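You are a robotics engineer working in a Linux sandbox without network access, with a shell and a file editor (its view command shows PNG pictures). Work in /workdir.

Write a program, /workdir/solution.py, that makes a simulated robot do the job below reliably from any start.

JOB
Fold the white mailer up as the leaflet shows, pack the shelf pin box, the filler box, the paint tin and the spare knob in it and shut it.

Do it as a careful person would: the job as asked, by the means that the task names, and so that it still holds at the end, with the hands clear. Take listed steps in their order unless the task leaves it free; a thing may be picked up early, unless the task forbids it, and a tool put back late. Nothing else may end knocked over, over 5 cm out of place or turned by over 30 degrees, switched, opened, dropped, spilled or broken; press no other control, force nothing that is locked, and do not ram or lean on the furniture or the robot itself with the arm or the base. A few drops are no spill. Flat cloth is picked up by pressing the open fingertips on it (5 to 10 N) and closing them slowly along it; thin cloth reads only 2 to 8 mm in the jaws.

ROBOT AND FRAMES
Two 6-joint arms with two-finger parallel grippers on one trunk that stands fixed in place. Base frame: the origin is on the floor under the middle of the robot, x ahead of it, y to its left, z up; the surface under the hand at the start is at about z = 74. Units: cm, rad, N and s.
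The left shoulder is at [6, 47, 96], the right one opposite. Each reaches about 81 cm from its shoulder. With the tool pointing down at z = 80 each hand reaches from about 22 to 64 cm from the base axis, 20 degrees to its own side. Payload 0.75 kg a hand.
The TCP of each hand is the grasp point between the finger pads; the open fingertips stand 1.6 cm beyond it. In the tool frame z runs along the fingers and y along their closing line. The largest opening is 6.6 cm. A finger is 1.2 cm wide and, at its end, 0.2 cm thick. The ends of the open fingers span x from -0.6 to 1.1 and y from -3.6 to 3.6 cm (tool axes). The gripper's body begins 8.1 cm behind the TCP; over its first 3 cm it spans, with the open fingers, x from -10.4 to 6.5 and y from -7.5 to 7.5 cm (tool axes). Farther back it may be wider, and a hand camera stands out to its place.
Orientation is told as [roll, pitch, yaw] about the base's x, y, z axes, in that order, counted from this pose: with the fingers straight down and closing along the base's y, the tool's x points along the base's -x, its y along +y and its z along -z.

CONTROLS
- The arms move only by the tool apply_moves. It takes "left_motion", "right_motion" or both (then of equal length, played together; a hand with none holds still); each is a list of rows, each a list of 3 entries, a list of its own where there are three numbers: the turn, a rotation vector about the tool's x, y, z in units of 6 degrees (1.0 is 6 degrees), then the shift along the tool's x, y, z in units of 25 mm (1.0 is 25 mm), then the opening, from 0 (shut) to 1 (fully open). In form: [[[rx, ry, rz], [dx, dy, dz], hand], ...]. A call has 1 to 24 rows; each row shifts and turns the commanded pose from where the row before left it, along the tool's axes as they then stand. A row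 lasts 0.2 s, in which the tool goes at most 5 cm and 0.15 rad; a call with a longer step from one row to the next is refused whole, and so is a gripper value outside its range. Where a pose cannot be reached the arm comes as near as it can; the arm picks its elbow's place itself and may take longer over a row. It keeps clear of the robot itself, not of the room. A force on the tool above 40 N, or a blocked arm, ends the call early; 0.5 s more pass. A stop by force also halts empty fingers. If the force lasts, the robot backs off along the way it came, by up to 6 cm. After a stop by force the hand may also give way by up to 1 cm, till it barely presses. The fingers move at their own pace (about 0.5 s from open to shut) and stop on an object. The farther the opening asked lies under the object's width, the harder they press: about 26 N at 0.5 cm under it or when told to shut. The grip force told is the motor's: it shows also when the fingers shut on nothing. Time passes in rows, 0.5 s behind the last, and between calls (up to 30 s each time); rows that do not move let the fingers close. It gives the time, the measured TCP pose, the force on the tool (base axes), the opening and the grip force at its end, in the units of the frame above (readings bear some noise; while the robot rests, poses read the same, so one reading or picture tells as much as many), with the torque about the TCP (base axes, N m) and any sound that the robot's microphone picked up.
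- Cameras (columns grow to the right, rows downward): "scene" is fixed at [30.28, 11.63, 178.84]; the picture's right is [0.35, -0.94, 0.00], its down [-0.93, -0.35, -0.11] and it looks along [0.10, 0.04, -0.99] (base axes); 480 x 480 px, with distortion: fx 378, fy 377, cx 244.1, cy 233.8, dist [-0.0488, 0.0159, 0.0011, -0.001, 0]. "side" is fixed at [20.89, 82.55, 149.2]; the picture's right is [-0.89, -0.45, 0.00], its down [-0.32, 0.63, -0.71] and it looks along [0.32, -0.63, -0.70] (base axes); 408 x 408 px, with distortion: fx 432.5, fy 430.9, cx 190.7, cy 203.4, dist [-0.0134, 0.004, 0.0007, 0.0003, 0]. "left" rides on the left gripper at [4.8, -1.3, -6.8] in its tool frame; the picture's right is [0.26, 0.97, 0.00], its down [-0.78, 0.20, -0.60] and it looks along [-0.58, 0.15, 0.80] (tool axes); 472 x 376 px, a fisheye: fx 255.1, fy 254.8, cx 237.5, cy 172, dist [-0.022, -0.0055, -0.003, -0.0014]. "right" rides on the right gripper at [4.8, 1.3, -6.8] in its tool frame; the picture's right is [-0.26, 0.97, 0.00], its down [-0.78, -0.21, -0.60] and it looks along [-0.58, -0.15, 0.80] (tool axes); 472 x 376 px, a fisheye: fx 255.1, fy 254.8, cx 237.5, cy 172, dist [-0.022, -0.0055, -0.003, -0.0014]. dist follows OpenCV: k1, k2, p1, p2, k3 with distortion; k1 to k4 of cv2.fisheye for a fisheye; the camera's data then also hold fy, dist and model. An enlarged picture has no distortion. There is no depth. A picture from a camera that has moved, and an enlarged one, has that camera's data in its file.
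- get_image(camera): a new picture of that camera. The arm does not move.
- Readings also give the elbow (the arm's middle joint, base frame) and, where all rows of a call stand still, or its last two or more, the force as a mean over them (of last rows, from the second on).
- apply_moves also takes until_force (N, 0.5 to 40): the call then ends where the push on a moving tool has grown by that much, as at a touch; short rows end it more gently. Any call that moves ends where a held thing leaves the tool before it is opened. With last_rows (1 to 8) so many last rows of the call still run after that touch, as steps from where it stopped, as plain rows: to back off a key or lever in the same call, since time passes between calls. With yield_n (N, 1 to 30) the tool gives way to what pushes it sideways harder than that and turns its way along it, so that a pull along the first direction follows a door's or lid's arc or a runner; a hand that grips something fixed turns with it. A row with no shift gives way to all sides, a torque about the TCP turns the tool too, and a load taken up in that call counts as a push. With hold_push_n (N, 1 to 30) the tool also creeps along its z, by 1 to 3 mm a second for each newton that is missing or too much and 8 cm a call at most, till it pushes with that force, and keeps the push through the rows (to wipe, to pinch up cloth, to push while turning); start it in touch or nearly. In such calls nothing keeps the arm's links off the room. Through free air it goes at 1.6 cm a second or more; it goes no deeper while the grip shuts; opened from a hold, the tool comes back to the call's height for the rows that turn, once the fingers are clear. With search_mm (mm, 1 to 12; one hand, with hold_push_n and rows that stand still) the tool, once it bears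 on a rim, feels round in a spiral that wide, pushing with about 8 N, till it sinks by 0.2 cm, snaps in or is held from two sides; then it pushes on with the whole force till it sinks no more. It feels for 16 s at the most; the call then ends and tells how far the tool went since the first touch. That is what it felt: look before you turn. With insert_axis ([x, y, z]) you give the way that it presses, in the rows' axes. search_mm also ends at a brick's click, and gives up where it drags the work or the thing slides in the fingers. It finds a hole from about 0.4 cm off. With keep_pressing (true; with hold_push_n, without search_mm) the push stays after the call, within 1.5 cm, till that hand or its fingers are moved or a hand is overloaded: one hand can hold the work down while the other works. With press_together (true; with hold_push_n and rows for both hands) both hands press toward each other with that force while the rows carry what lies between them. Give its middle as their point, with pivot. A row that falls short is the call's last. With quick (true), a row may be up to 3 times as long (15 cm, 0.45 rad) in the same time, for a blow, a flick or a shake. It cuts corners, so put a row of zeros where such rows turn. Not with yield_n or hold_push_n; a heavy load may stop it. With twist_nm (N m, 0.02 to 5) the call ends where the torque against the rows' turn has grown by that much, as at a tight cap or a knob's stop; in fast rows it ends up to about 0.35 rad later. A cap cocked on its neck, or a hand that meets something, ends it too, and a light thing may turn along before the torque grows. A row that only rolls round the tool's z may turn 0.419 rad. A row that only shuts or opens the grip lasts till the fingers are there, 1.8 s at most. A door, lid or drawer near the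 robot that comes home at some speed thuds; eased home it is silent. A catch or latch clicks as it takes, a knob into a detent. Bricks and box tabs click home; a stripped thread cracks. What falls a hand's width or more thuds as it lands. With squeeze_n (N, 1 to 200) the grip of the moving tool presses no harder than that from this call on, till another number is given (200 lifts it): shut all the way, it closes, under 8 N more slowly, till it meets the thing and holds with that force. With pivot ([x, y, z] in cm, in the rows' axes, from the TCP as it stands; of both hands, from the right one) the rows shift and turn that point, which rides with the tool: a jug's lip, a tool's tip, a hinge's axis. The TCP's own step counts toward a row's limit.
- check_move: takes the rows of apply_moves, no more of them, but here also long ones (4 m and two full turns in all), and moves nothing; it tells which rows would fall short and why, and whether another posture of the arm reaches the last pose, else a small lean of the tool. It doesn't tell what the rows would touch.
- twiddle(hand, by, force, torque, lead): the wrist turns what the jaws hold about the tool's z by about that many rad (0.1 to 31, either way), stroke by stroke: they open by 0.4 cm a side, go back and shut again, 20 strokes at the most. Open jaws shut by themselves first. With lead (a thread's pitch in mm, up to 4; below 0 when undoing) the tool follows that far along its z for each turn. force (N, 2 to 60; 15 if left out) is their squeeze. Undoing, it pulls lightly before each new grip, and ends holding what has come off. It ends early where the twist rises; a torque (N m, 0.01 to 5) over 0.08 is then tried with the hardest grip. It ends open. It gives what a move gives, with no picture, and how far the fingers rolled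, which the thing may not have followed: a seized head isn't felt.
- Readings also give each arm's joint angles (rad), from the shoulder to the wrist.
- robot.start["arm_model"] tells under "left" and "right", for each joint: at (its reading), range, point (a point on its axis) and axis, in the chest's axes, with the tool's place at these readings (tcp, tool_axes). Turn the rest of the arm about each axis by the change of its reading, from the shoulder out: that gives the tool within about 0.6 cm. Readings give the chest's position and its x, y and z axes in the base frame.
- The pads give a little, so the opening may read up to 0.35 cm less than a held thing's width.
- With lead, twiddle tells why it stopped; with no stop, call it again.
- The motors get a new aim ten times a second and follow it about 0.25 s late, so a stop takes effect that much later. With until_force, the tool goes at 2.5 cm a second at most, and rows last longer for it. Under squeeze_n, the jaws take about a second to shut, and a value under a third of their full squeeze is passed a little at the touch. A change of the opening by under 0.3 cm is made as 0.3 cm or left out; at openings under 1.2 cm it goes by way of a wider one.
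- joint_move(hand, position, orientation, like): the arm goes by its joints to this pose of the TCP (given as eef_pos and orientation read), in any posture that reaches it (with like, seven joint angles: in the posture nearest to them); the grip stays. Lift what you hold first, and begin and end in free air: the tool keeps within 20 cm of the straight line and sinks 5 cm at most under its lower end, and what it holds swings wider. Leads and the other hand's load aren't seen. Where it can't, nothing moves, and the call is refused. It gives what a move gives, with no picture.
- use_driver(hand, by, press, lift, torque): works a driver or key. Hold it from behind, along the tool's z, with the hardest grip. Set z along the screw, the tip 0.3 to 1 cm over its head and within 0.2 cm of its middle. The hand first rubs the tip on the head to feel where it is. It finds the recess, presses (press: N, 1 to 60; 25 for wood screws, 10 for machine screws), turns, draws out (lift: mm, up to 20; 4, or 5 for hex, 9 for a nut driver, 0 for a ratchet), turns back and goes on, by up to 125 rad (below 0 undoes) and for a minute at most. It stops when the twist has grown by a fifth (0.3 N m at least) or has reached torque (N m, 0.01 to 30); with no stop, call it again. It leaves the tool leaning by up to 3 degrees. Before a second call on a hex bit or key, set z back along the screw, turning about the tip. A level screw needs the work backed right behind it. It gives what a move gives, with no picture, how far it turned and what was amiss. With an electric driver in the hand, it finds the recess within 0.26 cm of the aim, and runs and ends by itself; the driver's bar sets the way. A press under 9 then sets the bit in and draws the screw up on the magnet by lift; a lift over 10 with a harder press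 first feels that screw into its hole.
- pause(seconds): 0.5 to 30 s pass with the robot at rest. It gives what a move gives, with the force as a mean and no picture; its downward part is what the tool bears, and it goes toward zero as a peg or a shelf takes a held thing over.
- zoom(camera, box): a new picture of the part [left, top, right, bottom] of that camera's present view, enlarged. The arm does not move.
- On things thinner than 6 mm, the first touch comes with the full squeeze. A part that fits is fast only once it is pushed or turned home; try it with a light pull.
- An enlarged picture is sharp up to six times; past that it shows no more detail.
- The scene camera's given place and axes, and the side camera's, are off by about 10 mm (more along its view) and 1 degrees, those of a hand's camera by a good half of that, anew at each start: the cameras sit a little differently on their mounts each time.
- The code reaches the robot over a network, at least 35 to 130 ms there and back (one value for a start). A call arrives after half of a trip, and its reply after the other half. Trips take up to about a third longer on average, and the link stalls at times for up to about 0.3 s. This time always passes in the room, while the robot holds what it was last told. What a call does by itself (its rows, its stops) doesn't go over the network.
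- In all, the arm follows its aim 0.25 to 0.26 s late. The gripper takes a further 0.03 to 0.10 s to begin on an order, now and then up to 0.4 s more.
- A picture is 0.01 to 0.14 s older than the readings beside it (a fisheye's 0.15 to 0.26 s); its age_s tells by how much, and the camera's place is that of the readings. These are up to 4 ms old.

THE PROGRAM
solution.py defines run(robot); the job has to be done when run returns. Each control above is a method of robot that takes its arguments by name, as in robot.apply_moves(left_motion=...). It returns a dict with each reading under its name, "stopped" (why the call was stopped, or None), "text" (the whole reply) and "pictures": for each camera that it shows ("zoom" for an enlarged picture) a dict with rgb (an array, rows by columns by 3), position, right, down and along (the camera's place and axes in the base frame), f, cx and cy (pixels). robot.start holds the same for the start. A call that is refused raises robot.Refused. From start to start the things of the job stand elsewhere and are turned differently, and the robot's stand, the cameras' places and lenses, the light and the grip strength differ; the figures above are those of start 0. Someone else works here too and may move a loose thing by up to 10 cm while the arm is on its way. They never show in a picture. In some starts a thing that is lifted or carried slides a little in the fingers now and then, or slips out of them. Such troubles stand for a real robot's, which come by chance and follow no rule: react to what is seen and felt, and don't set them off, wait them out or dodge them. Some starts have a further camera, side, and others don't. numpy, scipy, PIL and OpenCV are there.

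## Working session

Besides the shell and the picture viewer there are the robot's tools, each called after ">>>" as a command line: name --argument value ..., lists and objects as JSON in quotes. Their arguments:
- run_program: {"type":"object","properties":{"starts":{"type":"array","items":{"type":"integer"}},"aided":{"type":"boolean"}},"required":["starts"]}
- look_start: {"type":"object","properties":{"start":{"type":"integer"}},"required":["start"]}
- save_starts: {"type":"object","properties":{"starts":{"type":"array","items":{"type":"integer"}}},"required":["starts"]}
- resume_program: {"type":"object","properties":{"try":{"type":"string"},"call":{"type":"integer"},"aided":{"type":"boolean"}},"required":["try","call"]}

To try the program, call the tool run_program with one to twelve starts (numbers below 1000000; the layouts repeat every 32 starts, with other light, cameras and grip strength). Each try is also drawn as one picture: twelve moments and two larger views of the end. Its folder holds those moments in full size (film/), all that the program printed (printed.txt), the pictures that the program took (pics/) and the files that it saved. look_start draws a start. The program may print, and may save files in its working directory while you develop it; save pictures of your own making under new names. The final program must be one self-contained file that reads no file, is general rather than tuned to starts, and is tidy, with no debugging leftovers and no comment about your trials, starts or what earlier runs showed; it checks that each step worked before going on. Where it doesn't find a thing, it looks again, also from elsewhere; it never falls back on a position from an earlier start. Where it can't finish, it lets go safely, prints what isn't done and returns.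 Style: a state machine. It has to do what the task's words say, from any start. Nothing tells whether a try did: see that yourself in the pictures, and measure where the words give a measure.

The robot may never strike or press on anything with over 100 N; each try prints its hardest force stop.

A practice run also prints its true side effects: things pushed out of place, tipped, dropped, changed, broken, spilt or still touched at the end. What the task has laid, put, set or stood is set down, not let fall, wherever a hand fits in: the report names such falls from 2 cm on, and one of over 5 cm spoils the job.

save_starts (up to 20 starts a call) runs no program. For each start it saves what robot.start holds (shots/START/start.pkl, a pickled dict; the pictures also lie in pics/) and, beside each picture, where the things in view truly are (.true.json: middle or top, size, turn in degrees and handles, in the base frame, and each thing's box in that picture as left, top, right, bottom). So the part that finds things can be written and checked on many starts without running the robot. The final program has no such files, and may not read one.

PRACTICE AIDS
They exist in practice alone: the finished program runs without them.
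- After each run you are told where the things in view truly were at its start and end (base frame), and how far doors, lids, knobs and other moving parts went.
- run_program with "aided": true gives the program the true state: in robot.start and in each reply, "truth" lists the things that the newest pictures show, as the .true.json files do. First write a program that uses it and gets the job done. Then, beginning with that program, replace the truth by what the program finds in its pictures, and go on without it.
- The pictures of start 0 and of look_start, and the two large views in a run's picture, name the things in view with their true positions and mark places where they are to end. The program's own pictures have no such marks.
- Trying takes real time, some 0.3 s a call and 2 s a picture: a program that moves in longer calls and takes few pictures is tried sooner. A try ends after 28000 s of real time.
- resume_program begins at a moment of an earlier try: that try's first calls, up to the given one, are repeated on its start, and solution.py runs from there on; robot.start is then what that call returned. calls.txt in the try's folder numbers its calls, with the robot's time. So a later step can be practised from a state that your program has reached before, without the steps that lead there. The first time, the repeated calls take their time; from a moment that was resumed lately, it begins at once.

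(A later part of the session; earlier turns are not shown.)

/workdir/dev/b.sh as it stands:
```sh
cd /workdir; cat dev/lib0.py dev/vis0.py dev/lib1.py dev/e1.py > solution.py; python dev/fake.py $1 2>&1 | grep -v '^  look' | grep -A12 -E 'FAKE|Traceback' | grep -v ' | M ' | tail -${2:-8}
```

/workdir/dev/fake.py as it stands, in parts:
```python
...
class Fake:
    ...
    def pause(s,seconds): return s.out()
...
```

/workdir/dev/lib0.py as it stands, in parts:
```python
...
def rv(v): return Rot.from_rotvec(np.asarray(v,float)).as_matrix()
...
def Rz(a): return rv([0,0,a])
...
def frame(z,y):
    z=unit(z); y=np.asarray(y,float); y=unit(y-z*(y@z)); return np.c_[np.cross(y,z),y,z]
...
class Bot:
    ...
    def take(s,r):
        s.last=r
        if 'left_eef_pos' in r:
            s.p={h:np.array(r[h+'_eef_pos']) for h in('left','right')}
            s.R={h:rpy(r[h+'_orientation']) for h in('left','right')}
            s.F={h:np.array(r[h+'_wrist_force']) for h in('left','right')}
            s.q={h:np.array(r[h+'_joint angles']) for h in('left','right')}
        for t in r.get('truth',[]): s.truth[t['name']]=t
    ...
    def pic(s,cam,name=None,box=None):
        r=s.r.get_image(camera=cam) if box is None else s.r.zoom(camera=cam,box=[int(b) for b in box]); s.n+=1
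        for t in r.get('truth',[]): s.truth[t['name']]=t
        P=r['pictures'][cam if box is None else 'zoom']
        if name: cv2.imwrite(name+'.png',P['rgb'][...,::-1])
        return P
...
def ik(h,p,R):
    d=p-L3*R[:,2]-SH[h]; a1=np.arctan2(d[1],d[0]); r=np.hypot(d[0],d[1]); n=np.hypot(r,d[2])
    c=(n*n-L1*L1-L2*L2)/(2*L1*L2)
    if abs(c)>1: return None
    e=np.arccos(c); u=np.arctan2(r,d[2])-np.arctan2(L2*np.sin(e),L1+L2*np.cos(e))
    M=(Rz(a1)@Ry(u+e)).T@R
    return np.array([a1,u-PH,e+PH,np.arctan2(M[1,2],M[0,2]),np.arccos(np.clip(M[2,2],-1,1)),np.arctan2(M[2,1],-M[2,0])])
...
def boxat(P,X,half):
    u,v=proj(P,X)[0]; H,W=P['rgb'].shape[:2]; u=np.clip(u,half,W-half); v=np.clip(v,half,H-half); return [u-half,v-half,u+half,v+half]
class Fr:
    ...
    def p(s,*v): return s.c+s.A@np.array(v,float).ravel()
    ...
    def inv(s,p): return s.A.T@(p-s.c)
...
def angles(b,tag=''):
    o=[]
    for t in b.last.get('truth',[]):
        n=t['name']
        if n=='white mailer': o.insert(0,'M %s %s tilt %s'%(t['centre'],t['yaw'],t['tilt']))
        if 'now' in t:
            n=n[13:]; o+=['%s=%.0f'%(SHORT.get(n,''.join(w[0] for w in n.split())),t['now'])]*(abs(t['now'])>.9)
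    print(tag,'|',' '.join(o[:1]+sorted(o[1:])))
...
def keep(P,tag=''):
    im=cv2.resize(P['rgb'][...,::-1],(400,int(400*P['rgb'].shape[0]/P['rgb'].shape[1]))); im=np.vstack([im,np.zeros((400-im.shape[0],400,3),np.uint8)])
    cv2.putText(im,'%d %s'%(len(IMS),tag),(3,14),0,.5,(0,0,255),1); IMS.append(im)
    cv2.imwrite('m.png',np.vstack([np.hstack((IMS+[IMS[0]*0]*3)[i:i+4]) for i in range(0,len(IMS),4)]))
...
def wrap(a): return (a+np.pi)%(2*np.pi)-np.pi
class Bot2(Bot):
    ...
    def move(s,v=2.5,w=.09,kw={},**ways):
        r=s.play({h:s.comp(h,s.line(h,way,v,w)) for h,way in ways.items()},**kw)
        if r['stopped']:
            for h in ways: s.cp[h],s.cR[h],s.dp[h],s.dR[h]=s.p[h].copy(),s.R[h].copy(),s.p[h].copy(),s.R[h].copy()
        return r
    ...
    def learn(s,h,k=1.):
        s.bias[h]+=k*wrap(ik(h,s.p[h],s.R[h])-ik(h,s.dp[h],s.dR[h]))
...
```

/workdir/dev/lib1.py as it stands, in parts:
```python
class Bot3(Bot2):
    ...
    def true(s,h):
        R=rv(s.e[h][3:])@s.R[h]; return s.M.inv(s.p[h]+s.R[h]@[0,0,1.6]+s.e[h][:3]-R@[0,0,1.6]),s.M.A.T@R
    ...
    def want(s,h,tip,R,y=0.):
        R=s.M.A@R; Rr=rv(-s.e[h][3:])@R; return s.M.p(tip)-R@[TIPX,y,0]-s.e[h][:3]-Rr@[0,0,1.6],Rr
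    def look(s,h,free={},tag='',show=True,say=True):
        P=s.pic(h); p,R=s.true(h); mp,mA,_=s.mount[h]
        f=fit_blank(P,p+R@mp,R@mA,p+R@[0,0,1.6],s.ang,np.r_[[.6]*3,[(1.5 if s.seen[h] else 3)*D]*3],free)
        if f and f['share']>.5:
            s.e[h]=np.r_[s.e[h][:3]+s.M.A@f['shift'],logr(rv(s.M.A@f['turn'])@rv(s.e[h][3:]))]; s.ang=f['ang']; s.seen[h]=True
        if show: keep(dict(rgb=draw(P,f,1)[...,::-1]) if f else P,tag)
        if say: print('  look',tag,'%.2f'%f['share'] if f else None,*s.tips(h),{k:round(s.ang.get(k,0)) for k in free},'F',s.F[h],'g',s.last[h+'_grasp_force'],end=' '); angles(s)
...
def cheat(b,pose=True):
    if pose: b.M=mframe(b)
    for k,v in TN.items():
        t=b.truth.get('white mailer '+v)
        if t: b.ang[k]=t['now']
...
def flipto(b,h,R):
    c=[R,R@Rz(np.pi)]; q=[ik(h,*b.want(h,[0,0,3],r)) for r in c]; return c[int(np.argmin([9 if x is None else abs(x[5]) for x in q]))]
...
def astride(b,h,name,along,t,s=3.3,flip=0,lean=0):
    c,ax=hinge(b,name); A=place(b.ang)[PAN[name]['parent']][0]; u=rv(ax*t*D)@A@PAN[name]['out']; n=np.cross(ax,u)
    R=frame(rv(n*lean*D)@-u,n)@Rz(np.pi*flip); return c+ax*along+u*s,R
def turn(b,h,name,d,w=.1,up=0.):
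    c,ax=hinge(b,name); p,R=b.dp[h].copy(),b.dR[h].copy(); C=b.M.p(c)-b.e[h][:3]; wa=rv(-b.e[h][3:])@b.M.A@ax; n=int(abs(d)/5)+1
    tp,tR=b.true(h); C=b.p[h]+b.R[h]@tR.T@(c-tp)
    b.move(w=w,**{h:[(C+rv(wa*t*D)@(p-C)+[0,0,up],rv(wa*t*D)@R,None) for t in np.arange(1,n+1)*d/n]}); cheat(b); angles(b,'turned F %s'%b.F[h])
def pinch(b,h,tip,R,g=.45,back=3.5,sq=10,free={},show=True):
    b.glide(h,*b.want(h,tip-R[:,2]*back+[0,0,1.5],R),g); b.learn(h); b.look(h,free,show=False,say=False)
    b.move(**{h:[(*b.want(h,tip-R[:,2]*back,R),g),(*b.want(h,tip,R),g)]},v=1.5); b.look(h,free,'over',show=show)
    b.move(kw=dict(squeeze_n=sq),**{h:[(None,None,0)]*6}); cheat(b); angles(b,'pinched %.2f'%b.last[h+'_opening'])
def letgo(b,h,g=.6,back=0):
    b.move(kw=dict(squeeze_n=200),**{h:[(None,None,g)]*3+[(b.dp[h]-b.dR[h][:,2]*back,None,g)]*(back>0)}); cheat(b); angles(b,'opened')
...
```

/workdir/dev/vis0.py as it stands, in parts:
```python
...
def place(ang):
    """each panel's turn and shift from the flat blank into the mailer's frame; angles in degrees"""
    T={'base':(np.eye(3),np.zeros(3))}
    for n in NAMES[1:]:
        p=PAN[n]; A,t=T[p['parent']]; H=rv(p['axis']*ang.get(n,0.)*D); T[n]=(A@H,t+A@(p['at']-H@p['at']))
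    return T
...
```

>>> resume_program --try "029_start29" --call 210 --aided true

```text
start 29: the program ran to its end; ended at 365 s after 64 calls; force stops 0; side effects: none; picture: runs/031_start29/film.png
truly, at the start (base frame, cm): white mailer middle [46.4, 25.6, 74.1], turned -66.0 degrees; shelf pin box middle [46.0, -19.1, 75.4], turned 152.0 degrees; white mailer inside top [46.8, 25.8, 74.3], turned -66.0 degrees; filler box middle [39.9, -14.3, 75.3], turned -125.0 degrees; paint tin middle [51.1, -10.9, 75.5], turned 148.0 degrees; spare knob middle [44.9, -6.6, 75.5], turned 148.0 degrees; white mailer front wall middle [38.9, 22.2, 74.1], turned to 0.0 degrees (shut 90.0, open 0.0); white mailer right front ear middle [43.4, 12.3, 74.1], turned to -0.0 degrees (shut 90.0, open 0.0); white mailer right outer wall middle [51.3, 14.9, 74.1], turned to -0.0 degrees (shut 90.0, open 0.0); white mailer left front ear middle [34.5, 32.1, 74.1], turned to -0.0 degrees (shut 90.0, open 0.0); white mailer right wall top middle [52.6, 11.9, 74.1], turned to 0.0 degrees (shut 90.0, open 0.0); white mailer left outer wall middle [41.6, 36.3, 74.1], turned to -0.0 degrees (shut 90.0, open 0.0); white mailer back wall middle [54.0, 29.0, 74.1], turned to -0.0 degrees (shut 90.0, open 0.0); white mailer right inner wall middle [53.9, 9.0, 74.1], turned to 0.0 degrees (shut 90.0, open 0.0); white mailer right back ear middle [58.3, 19.1, 74.1], turned to 0.0 degrees (shut 90.0, open 0.0); shallow blue tray middle [45.4, -13.0, 74.7], turned 148.0 degrees
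truly, at the end (base frame, cm): white mailer middle [44.2, 30.6, 74.2], turned -65.0 degrees; shelf pin box middle [46.0, -19.1, 75.4], turned 152.0 degrees; white mailer inside top [44.6, 30.8, 74.3], turned -65.0 degrees; filler box middle [39.9, -14.3, 75.3], turned -125.0 degrees; paint tin middle [51.1, -10.9, 75.5], turned 148.0 degrees; spare knob middle [44.9, -6.6, 75.5], turned 148.0 degrees; white mailer right lid wing middle [63.3, 28.7, 74.2], turned to 0.5 degrees (shut 90.0, open 0.0); white mailer right back ear middle [56.2, 24.2, 74.2], turned to 0.5 degrees (shut 90.0, open 0.0); white mailer lid middle [59.1, 37.6, 74.2], turned to 0.1 degrees (shut 90.0, open 0.0); white mailer back wall middle [51.7, 34.1, 74.2], turned to -0.1 degrees (shut 90.0, open 0.0); white mailer tuck flap middle [66.1, 40.9, 74.2], turned to -0.0 degrees (shut 90.0, open 0.0); white mailer right outer wall middle [49.2, 20.0, 74.2], turned to 0.6 degrees (shut 90.0, open 0.0); white mailer right wall top middle [50.6, 17.0, 74.2], turned to 0.0 degrees (shut 90.0, open 0.0); white mailer right inner wall middle [51.9, 14.2, 74.3], turned to -0.0 degrees (shut 90.0, open 0.0); white mailer right front ear middle [43.4, 18.2, 76.8], turned to -1.2 degrees (shut 90.0, open 0.0); shallow blue tray middle [45.4, -13.0, 74.7], turned 148.0 degrees
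truly, parts that move: white mailer front wall turns from 90 (shut) to 0 (open) degrees: 0 at the start, 0 to 138.6 on the way, 77.7 at the end; white mailer right front ear turns from 90 (shut) to 0 (open) degrees: -0 at the start, -5.4 to 0.6 on the way, -1.2 at the end; white mailer right outer wall turns from 90 (shut) to 0 (open) degrees: -0 at the start, -1.3 to 2 on the way, 0.6 at the end; white mailer left front ear turns from 90 (shut) to 0 (open) degrees: -0 at the start, -5.4 to 62.2 on the way, 29 at the end; white mailer right wall top turns from 90 (shut) to 0 (open) degrees: 0 at the start, 0 to 0 on the way, 0 at the end; white mailer left outer wall turns from 90 (shut) to 0 (open) degrees: -0 at the start, -0 to 1.9 on the way, 0.5 at the end; white mailer back wall turns from 90 (shut) to 0 (open) degrees: -0 at the start, -0.1 to 0.5 on the way, -0.1 at the end; white mailer right inner wall turns from 90 (shut) to 0 (open) degrees: 0 at the start, 0 to 0 on the way, -0 at the end
  look over 0.89 [-2.65 -7.72  1.68] [-2.65 -4.72  3.08] {'front': 63} F [-7.1  5.2  4. ] g 0.1  | M [56.2, 26.6, 74.2] -60.0 tilt 0 F=62
pinched 0.20 | M [56.6, 26.9, 74.2] -59.0 tilt 0 F=64
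hang | M [50.1, 28.6, 79.0] -60.0 tilt 11 F=54
[('front wall', 54.1), ('left front ear', 0.9), ('left outer wall', 0.1), ('right front ear', 0.6), ('left back ear', 0.3), ('right outer wall', 0.1)]
opened | M [44.1, 32.0, 74.2] -59.0 tilt 0 F=62
  look over 0.91 [-2.29 -7.74  1.83] [-2.3  -4.78  3.24] {'front': 64} F [-3.2  2.9  3.1] g 0.0  | M [44.1, 32.0, 74.2] -59.0 tilt 0 F=62
pinched 0.20 | M [44.5, 32.2, 74.2] -59.0 tilt 0 F=64
turned F [-10.   -0.2   5.8] | M [45.3, 31.8, 74.4] -60.0 tilt 1 F=138 lbe=1 lfe=-3 low=1 rfe=-2 row=-1
held 137.7 303.1
turned F [ 5.2 -2.4  2.4] | M [44.5, 31.6, 74.2] -60.0 tilt 0 F=87 lbe=1 lfe=-1 rfe=-1
opened | M [44.5, 31.6, 74.2] -60.0 tilt 0 F=81 lbe=1 lfe=-1 rfe=-1
free 81.2 314.5
  look over 0.91 [-2.41 -7.35  2.58] [-2.43 -4.09  2.93] {'front': 83} F [ 1.6 -1.7  3.1] g 0.2  | M [44.5, 31.6, 74.2] -60.0 tilt 0 F=81 lbe=1 lfe=-1 rfe=-1
pinched 0.21 | M [44.6, 31.6, 74.2] -60.0 tilt 0 F=83 lbe=1 lfe=-1 rfe=-1
turned F [-0.9 -1.6 11.3] | M [44.2, 32.1, 75.0] -58.0 tilt 9 F=43 lbe=1 lfe=-1 low=2 rfe=-1 row=2
held 43.4 323.6
turned F [-3.4  1.8  2.7] | M [44.3, 32.2, 74.2] -59.0 tilt 0 F=77 lbe=1 lfe=-1 rfe=-1
opened | M [44.3, 32.2, 74.2] -59.0 tilt 0 F=77 lbe=1 lfe=-1 rfe=-1
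free 77.0 334.6
q [-0.47  0.18  2.48  0.61  0.41  0.  ] [-0.48  0.18  2.49  0.62  0.41  1.21]
  look over 0.79 [-12.16  -7.77   2.99] [-12.25  -4.6    3.76] {} F [-1.1 -0.8  4.2] g 0.1  | M [44.3, 32.2, 74.2] -59.0 tilt 0 F=77 lbe=1 lfe=-1 llw=1 rfe=-1
pinched 0.20 | M [44.3, 32.2, 74.2] -59.0 tilt 0 F=77 lbe=1 lfe=-2 llw=1 rfe=-1
turned F [-5.   1.8  3.7] | M [43.8, 31.3, 74.2] -62.0 tilt 0 F=77 lbe=1 lfe=28 llw=1 rfe=-1
turned F [-4.6  3.9  6.7] | M [43.5, 30.7, 74.2] -64.0 tilt 0 F=78 lbe=1 lfe=62 llw=1 rfe=-1
  look ear 0.92 [-10.41  -2.82   3.94] [-10.24  -2.73   3.96] {'earFL': 62} F [-4.6  3.9  6.7] g 23.9  | M [43.5, 30.7, 74.2] -64.0 tilt 0 F=78 lbe=1 lfe=62 llw=1 rfe=-1
opened | M [44.2, 30.6, 74.2] -65.0 tilt 0 F=78 lbe=1 lfe=29 llw=1 rfe=-1
free | M [44.2, 30.6, 74.2] -65.0 tilt 0 F=78 lbe=1 lfe=29 llw=1 rfe=-1
solution.py:144: UserWarning: Gimbal lock detected. Setting third angle to zero since it is not possible to uniquely determine all angles.
  sync(s,h,p,R); s.dp[h],s.dR[h]=s.p[h].copy(),s.R[h].copy(); s.dirn[h]=np.zeros(6)
```

View /workdir/runs/031_start29/m.png

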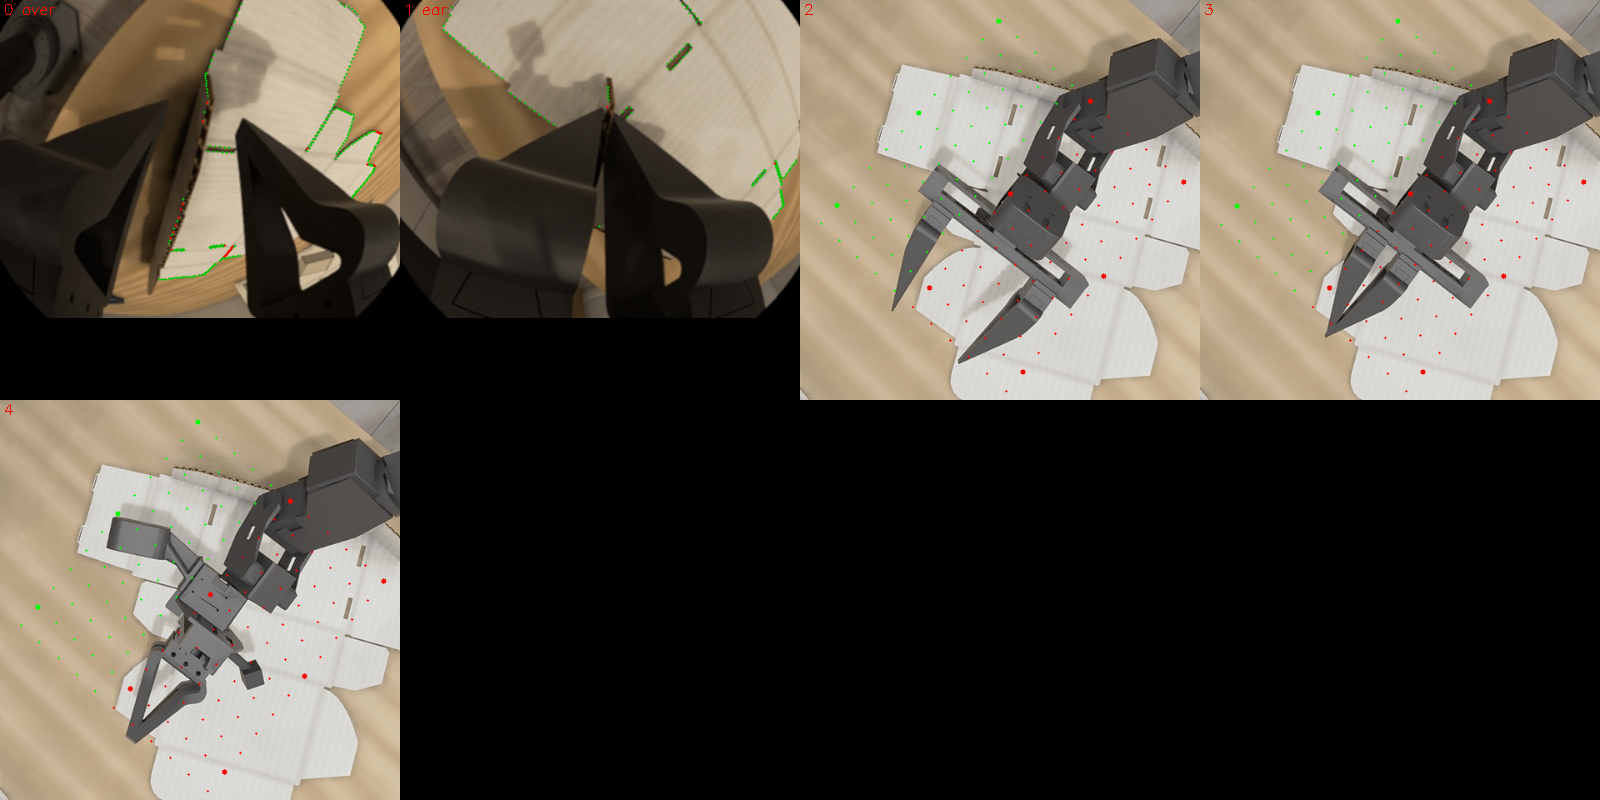

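```bash
cd /workdir
cat >> dev/lib1.py <<'E'
def H(R=np.eye(3),t=(0,0,0)): M=np.eye(4); M[:3,:3]=R; M[:3,3]=t; return M
def about(c,v): R=rv(v); return H(R,np.array(c)-R@c)
def PH_(name,**ang): return H(*place(ang)[name])
def carry(b,h,Ts,v=2.5,w=.1,g=None):
    """rigid motions, in the mailer's frame, of the tool as it stands"""
    tp,tR=b.true(h); C=H(b.R[h],b.p[h])@np.linalg.inv(H(tR,tp)); X=np.linalg.inv(C)@H(b.dR[h],b.dp[h])
    Y=[C@T@X for T in Ts]; b.move(v=v,w=w,**{h:[(y[:3,3],y[:3,:3],g) for y in Y]})
def shift(b,h,c,yaw):
    cheat(b); d=b.M.inv(np.array([*c,74.])); a=wrap(yaw*D-np.arctan2(b.M.A[1,0],b.M.A[0,0]))
    n=int(max(np.linalg.norm(d)/2,abs(a)/.08))+1; carry(b,h,[H(Rz(a*k/n),d*k/n+[0,0,.15*(k<n)]) for k in range(1,n+1)]); b.pic(h); cheat(b); angles(b,'shifted')
def allang(b,tag=''):
    b.pic('scene'); cheat(b); t=b.truth['white mailer']; print(tag,t['centre'],t['yaw'],t['tilt'],{k:round(v) for k,v in b.ang.items() if abs(v)>1.5},'t',b.last.get('time',''))
def snap(b,tag='',cam='side',half=70):
    P=b.pic(cam); keep(b.pic(cam,box=boxat(P,b.M.p(0,0,6),half)),tag)
E
cat > dev/e1.py <<'E'
def run(robot):
    b=Bot3.__new__(Bot3); b.resume(robot); h='left'
    t=b.ang['front']+3; tip,R=astride(b,h,'front',2.2,t,s=2.5); R=flipto(b,h,R)
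    pinch(b,h,tip,R,g=.5,free={'front':5},back=4,show=False,sq=26); shift(b,h,(42,33),-60); shift(b,h,(41,33),-80); b.learn(h); b.look(h,{'front':5})
    b.push[h]=np.array([0,0,-3.])
    T=lambda tau:about([0,5.4,.15],[-tau*D,0,0])@about([0,-5.4,.15],[-min(tau*2,30)*D,0,0]); ts=np.arange(3,55,3)
    carry(b,h,[T(t) for t in ts]); b.take(robot.pause(seconds=5)); M=b.M; allang(b,'tipped'); b.M=M; snap(b,'tipped')
    carry(b,h,[T(t)@np.linalg.inv(T(ts[-1])) for t in np.r_[ts[::-1],0]]); b.push[h]=np.zeros(3); letgo(b,h,.7,4); allang(b,'down'); snap(b)
    sx=-1; lam=38*D; t=45
    A,o=place({'back':t})['back']; tip=A@[sx*10.8,8.6,.15]+o; z=-A@[sx*np.sin(lam),np.cos(lam),0]; R=frame(z,A[:,2])
    if R[0,0]*sx>0: R=R@Rz(np.pi)
    for u in(0,30,60,95): print(ik(h,*b.want(h,tip,rv([u*D,0,0])@R)))
    pinch(b,h,tip,R,g=.8,free={'back':5},back=4,sq=200); allang(b,'ear'); b.push[h]=np.array([0,0,-4.])
    for d in(25,25,25,22):
        turn(b,h,'back',d); allang(b); b.look(h,{'back':8,'earBL':8},say=False,show=False); snap(b)
    b.take(robot.pause(seconds=4)); turn(b,h,'back',-55); b.push[h]=np.zeros(3); letgo(b,h,.6,5); allang(b,'end'); snap(b)
E
NOW=30 sh dev/b.sh 29
```

```text
FAKE ok 23 calls 35.599999999999966
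```

```bash
cd /workdir; ls; ls dev; wc -l dev/*.py
```

```text
dev
pics
runs
shots
solution.py
start0
tmp
b.sh
e1.py
fake.py
fcal.py
lib0.py
lib1.py
mont.py
t1.py
t2.py
t3.py
top.py
vis0.py
   16 dev/e1.py
   34 dev/fake.py
   49 dev/fcal.py
  185 dev/lib0.py
   96 dev/lib1.py
   15 dev/mont.py
   13 dev/t1.py
   16 dev/t2.py
   38 dev/t3.py
   14 dev/top.py
  158 dev/vis0.py
  634 total
```

```bash
cd /workdir; cat dev/lib0.py
```

```text
import numpy as np, cv2, pickle, time
from scipy.spatial.transform import Rotation as Rot
np.set_printoptions(precision=2,suppress=True,linewidth=200)
R0=np.diag([-1.,1.,-1.])
def rv(v): return Rot.from_rotvec(np.asarray(v,float)).as_matrix()
def logr(R): return Rot.from_matrix(R).as_rotvec()
def rpy(o): return Rot.from_euler('xyz',o).as_matrix()@R0
def to_rpy(R): return Rot.from_matrix(R@R0.T).as_euler('xyz')
def Rz(a): return rv([0,0,a])
def unit(v): v=np.asarray(v,float); return v/np.linalg.norm(v)
def frame(z,y):
    z=unit(z); y=np.asarray(y,float); y=unit(y-z*(y@z)); return np.c_[np.cross(y,z),y,z]
D=np.pi/180
class Bot:
    def __init__(s,robot):
        s.r=robot; s.last=robot.start; s.n=0; s.truth={}
        s.take(robot.start)
        s.cp={h:s.p[h].copy() for h in s.p}; s.cR={h:s.R[h].copy() for h in s.p}
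        s.g={h:min(1,robot.start[h+'_opening']/6.59) for h in s.p}
    def take(s,r):
        s.last=r
        if 'left_eef_pos' in r:
            s.p={h:np.array(r[h+'_eef_pos']) for h in('left','right')}
            s.R={h:rpy(r[h+'_orientation']) for h in('left','right')}
            s.F={h:np.array(r[h+'_wrist_force']) for h in('left','right')}
            s.q={h:np.array(r[h+'_joint angles']) for h in('left','right')}
        for t in r.get('truth',[]): s.truth[t['name']]=t
    def path(s,h,way,v=3.0,w=0.12):
        p,R,g=s.cp[h],s.cR[h],s.g[h]; out=[]
        for wp in way:
            p1=p if wp[0] is None else np.asarray(wp[0],float); R1=R if wp[1] is None else wp[1]; g1=g if len(wp)<3 or wp[2] is None else wp[2]
            r=logr(R.T@R1); n=max(1,int(np.ceil(max(np.linalg.norm(p1-p)/v,np.linalg.norm(r)/w)-1e-6)))
            for k in range(1,n+1): out.append((p+(p1-p)*k/n,R@rv(r*k/n),g+(g1-g)*k/n))
            p,R,g=p1,R1,g1
        return out
    def play(s,paths,**kw):
        n=max(len(v) for v in paths.values())
        paths={h:v+[v[-1]]*(n-len(v)) for h,v in paths.items()}
        cut={h:[] for h in paths}
        for i in range(n):
            prev={h:(v[i-1] if i else (s.cp[h],s.cR[h],0)) for h,v in paths.items()}
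            m=int(max(max(np.linalg.norm(v[i][0]-prev[h][0])/4.9,np.linalg.norm(logr(prev[h][1].T@v[i][1]))/.147) for h,v in paths.items()))+1
            for h,v in paths.items():
                p,R,_=prev[h]; cut[h]+=[(p+(v[i][0]-p)*k/m,R@rv(logr(R.T@v[i][1])*k/m),v[i][2]) for k in range(1,m+1)]
        paths=cut; n=max(len(v) for v in paths.values())
        for i in range(0,n,24):
            a={}
            for h,v in paths.items():
                rows=[]
                for p,R,g in v[i:i+24]:
                    rows.append([list(map(float,logr(s.cR[h].T@R)/(6*D))),list(map(float,s.cR[h].T@(p-s.cp[h])/2.5)),float(np.clip(g,0,1))])
                    s.cp[h],s.cR[h],s.g[h]=p,R,g
                a[h+'_motion']=rows
            r=s.r.apply_moves(**a,**kw); s.n+=1; s.take(r)
            if r['stopped']: print('STOP',r['stopped']); break
        return r
    def go(s,h,p=None,R=None,g=None,v=3.0,w=0.12,**kw):
        return s.play({h:s.path(h,[(p,R,g)],v,w)},**kw)
    def show(s,h,tag=''):
        print(tag,h,'p',s.p[h],'err',s.p[h]-s.cp[h],'rerr',logr(s.R[h]@s.cR[h].T)/D,'F',s.F[h],'op',s.last.get(h+'_opening'),'t',s.last.get('time'))
    def pic(s,cam,name=None,box=None):
        r=s.r.get_image(camera=cam) if box is None else s.r.zoom(camera=cam,box=[int(b) for b in box]); s.n+=1
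        for t in r.get('truth',[]): s.truth[t['name']]=t
        P=r['pictures'][cam if box is None else 'zoom']
        if name: cv2.imwrite(name+'.png',P['rgb'][...,::-1])
        return P
SH={'left':np.array([6,47,96.]),'right':np.array([6,-47,96.])}
SG={'left':np.array([-1,1,1,-1,1,-1.]),'right':np.ones(6)}
L1=np.hypot(5.955,30); PH=np.arctan2(5.955,30); L2=30.; L3=19.98
def Ry(a): return rv([0,a,0])
def joints(h,read): return np.asarray(read)[[0,1,3,4,5,6]]*SG[h]
def fk(h,q):
    A=Rz(q[0]); W=SH[h]+A@(L1*np.array([np.sin(q[1]+PH),0,np.cos(q[1]+PH)])+L2*np.array([np.sin(q[1]+q[2]),0,np.cos(q[1]+q[2])]))
    R=A@Ry(q[1]+q[2])@Rz(q[3])@Ry(q[4])@Rz(q[5]); return W+L3*R[:,2],R
def ik(h,p,R):
    d=p-L3*R[:,2]-SH[h]; a1=np.arctan2(d[1],d[0]); r=np.hypot(d[0],d[1]); n=np.hypot(r,d[2])
    c=(n*n-L1*L1-L2*L2)/(2*L1*L2)
    if abs(c)>1: return None
    e=np.arccos(c); u=np.arctan2(r,d[2])-np.arctan2(L2*np.sin(e),L1+L2*np.cos(e))
    M=(Rz(a1)@Ry(u+e)).T@R
    return np.array([a1,u-PH,e+PH,np.arctan2(M[1,2],M[0,2]),np.arccos(np.clip(M[2,2],-1,1)),np.arctan2(M[2,1],-M[2,0])])
def jac(h,q):
    p,R=fk(h,q); J=np.zeros((6,6))
    for j in range(6):
        e=np.zeros(6); e[j]=1e-5; p1,R1=fk(h,q+e); J[:3,j]=(p1-p)/1e-5; J[3:,j]=logr(R1@R.T)/1e-5
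    return J
def proj(P,X):
    X=np.asarray(X,float).reshape(-1,3)-P['position']; x,y,z=X@P['right'],X@P['down'],X@P['along']
    m=P.get('model'); k=P.get('dist')
    if m=='fisheye':
        r=np.hypot(x,y)+1e-9; t=np.arctan2(r,z); t2=t*t; sc=t*(1+t2*(k[0]+t2*(k[1]+t2*(k[2]+t2*k[3]))))/r; u,v=x*sc,y*sc
    else:
        u,v=x/z,y/z
        if m=='radial':
            r2=u*u+v*v; g=1+r2*(k[0]+r2*(k[1]+r2*k[4])); u,v=u*g+2*k[2]*u*v+k[3]*(r2+2*u*u),v*g+k[2]*(r2+2*v*v)+2*k[3]*u*v
    return np.c_[P['cx']+P['f']*u,P['cy']+P.get('fy',P['f'])*v]
def boxat(P,X,half):
    u,v=proj(P,X)[0]; H,W=P['rgb'].shape[:2]; u=np.clip(u,half,W-half); v=np.clip(v,half,H-half); return [u-half,v-half,u+half,v+half]
class Fr:
    def __init__(s,c,yaw): s.c=np.array([c[0],c[1],74.0]); s.A=Rz(yaw)
    def p(s,*v): return s.c+s.A@np.array(v,float).ravel()
    def d(s,*v): return s.A@np.array(v,float).ravel()
    def inv(s,p): return s.A.T@(p-s.c)
def mframe(b):
    t=b.truth['white mailer']; ax=b.truth.get('white mailer front wall')
    return Fr(t['centre'],t['yaw']*D)
def tcp(tip,R,g=0,side=0): return tip-R@np.array([0,side*g*3.3,1.6])
def tipof(b,h,side=0): return b.p[h]+b.R[h]@np.array([0,side*b.last.get(h+'_opening',b.g[h]*6.6)/2,1.6])
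SHORT={'front wall':'F','back wall':'B','lid':'lid','tuck flap':'tuck'}
def angles(b,tag=''):
    o=[]
    for t in b.last.get('truth',[]):
        n=t['name']
        if n=='white mailer': o.insert(0,'M %s %s tilt %s'%(t['centre'],t['yaw'],t['tilt']))
        if 'now' in t:
            n=n[13:]; o+=['%s=%.0f'%(SHORT.get(n,''.join(w[0] for w in n.split())),t['now'])]*(abs(t['now'])>.9)
    print(tag,'|',' '.join(o[:1]+sorted(o[1:])))
def settle(b,h,p,R,g=None,n=3,tol=0.15,v=3.,w=.12):
    b.go(h,p,R,g,v=v,w=w)
    for i in range(n):
        e=p-b.p[h]
        if np.linalg.norm(e)<tol: break
        b.go(h,b.cp[h]+e,None)
IMS=[]
def keep(P,tag=''):
    im=cv2.resize(P['rgb'][...,::-1],(400,int(400*P['rgb'].shape[0]/P['rgb'].shape[1]))); im=np.vstack([im,np.zeros((400-im.shape[0],400,3),np.uint8)])
    cv2.putText(im,'%d %s'%(len(IMS),tag),(3,14),0,.5,(0,0,255),1); IMS.append(im)
    cv2.imwrite('m.png',np.vstack([np.hstack((IMS+[IMS[0]*0]*3)[i:i+4]) for i in range(0,len(IMS),4)]))
def sync(b,h,p,R):
    r=b.r.joint_move(hand=h,position=[float(x) for x in p],orientation=[float(x) for x in to_rpy(R)]); b.take(r); b.cp[h]=np.array(p,float); b.cR[h]=R
KP=np.array([43,265,227,10.4,37,10.4])
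def lag(q,s):
    zr=(Ry(q[1]+q[2])@Rz(q[3])@Ry(q[4]))[0,2]; t3=np.sin(q[1]+q[2])+.35*zr; t2=t3+1.3*np.sin(q[1]+PH)
    return 1e-3*(np.array([0,11.5*t2,-4.5+16*t3,0,4*zr,0])-s*np.array([5.2,2+5.7*t2,6.5,2,1,4]))
def wrap(a): return (a+np.pi)%(2*np.pi)-np.pi
class Bot2(Bot):
    """des: wanted pose; the command leads it by the modelled lag"""
    frozen=False
    def __init__(s,robot,state=None):
        super().__init__(robot)
        s.dp={h:s.p[h].copy() for h in s.p}; s.dR={h:s.R[h].copy() for h in s.p}
        s.dirn={h:np.zeros(6) for h in s.p}; s.bias={h:np.zeros(6) for h in s.p}; s.push={h:np.zeros(3) for h in s.p}
    def sync(s,h,p,R):
        sync(s,h,p,R); s.dp[h],s.dR[h]=s.p[h].copy(),s.R[h].copy(); s.dirn[h]=np.zeros(6)
    def line(s,h,way,v,w):
        p,R,g=s.dp[h],s.dR[h],s.g[h]; out=[]
        for wp in way:
            p1=p if wp[0] is None else np.asarray(wp[0],float); R1=R if wp[1] is None else wp[1]; g1=g if len(wp)<3 or wp[2] is None else wp[2]
            r=logr(R.T@R1); n=max(1,int(np.ceil(max(np.linalg.norm(p1-p)/v,np.linalg.norm(r)/w)-1e-6)))
            for k in range(1,n+1): out.append((p+(p1-p)*k/n,R@rv(r*k/n),g+(g1-g)*k/n))
            p,R,g=p1,R1,g1
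        return out
    def comp(s,h,path):
        q0=ik(h,s.dp[h],s.dR[h]); out=[]
        for p,R,g in path:
            q=ik(h,p,R)
            if q is None: raise RuntimeError('out of reach %s %s'%(h,p))
            d=wrap(q-q0); d[:3]*=not s.frozen; s.dirn[h]=np.clip(s.dirn[h]+d/.001,-1,1); q0=q
            qc=q-lag(q,s.dirn[h])-s.bias[h]
            if s.push[h].any(): qc=qc+jac(h,q)[:3].T@s.push[h]/100/KP
            out.append((*fk(h,qc),g))
        s.dp[h],s.dR[h]=path[-1][:2]
        return out
    def move(s,v=2.5,w=.09,kw={},**ways):
        r=s.play({h:s.comp(h,s.line(h,way,v,w)) for h,way in ways.items()},**kw)
        if r['stopped']:
            for h in ways: s.cp[h],s.cR[h],s.dp[h],s.dR[h]=s.p[h].copy(),s.R[h].copy(),s.p[h].copy(),s.R[h].copy()
        return r
    def to(s,h,p=None,R=None,g=None,v=2.5,w=.09,**kw): return s.move(v,w,kw,**{h:[(p,R,g)]})
    def learn(s,h,k=1.):
        s.bias[h]+=k*wrap(ik(h,s.p[h],s.R[h])-ik(h,s.dp[h],s.dR[h]))
    def fix(s,h):
        p,R=s.dp[h],s.dR[h]; s.learn(h,.7); s.dp[h],s.dR[h]=s.p[h].copy(),s.R[h].copy(); s.to(h,p,R)
    def err(s,h): return s.p[h]-s.dp[h]
def _init(s):
    for h in s.p: s.sync(h,s.p[h]+[0,0,1.],s.R[h])
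Bot2.init=_init
def _glide(s,h,p,R,g=None,v=4.,w=.12):
    q0=ik(h,s.dp[h],s.dR[h]); q1=ik(h,p,R); g0=s.g[h]; g=g0 if g is None else g; n=1
    while True:
        P=[fk(h,q0+(q1-q0)*k/n) for k in range(n+1)]
        if all(np.linalg.norm(a[0]-b[0])<v and np.linalg.norm(logr(a[1].T@b[1]))<w for a,b in zip(P,P[1:])): break
        n+=1
    return s.move(v*1.01,w*1.01,{},**{h:[(*x,g0+(g-g0)*(k+1)/n) for k,x in enumerate(P[1:])]})
Bot2.glide=_glide
```

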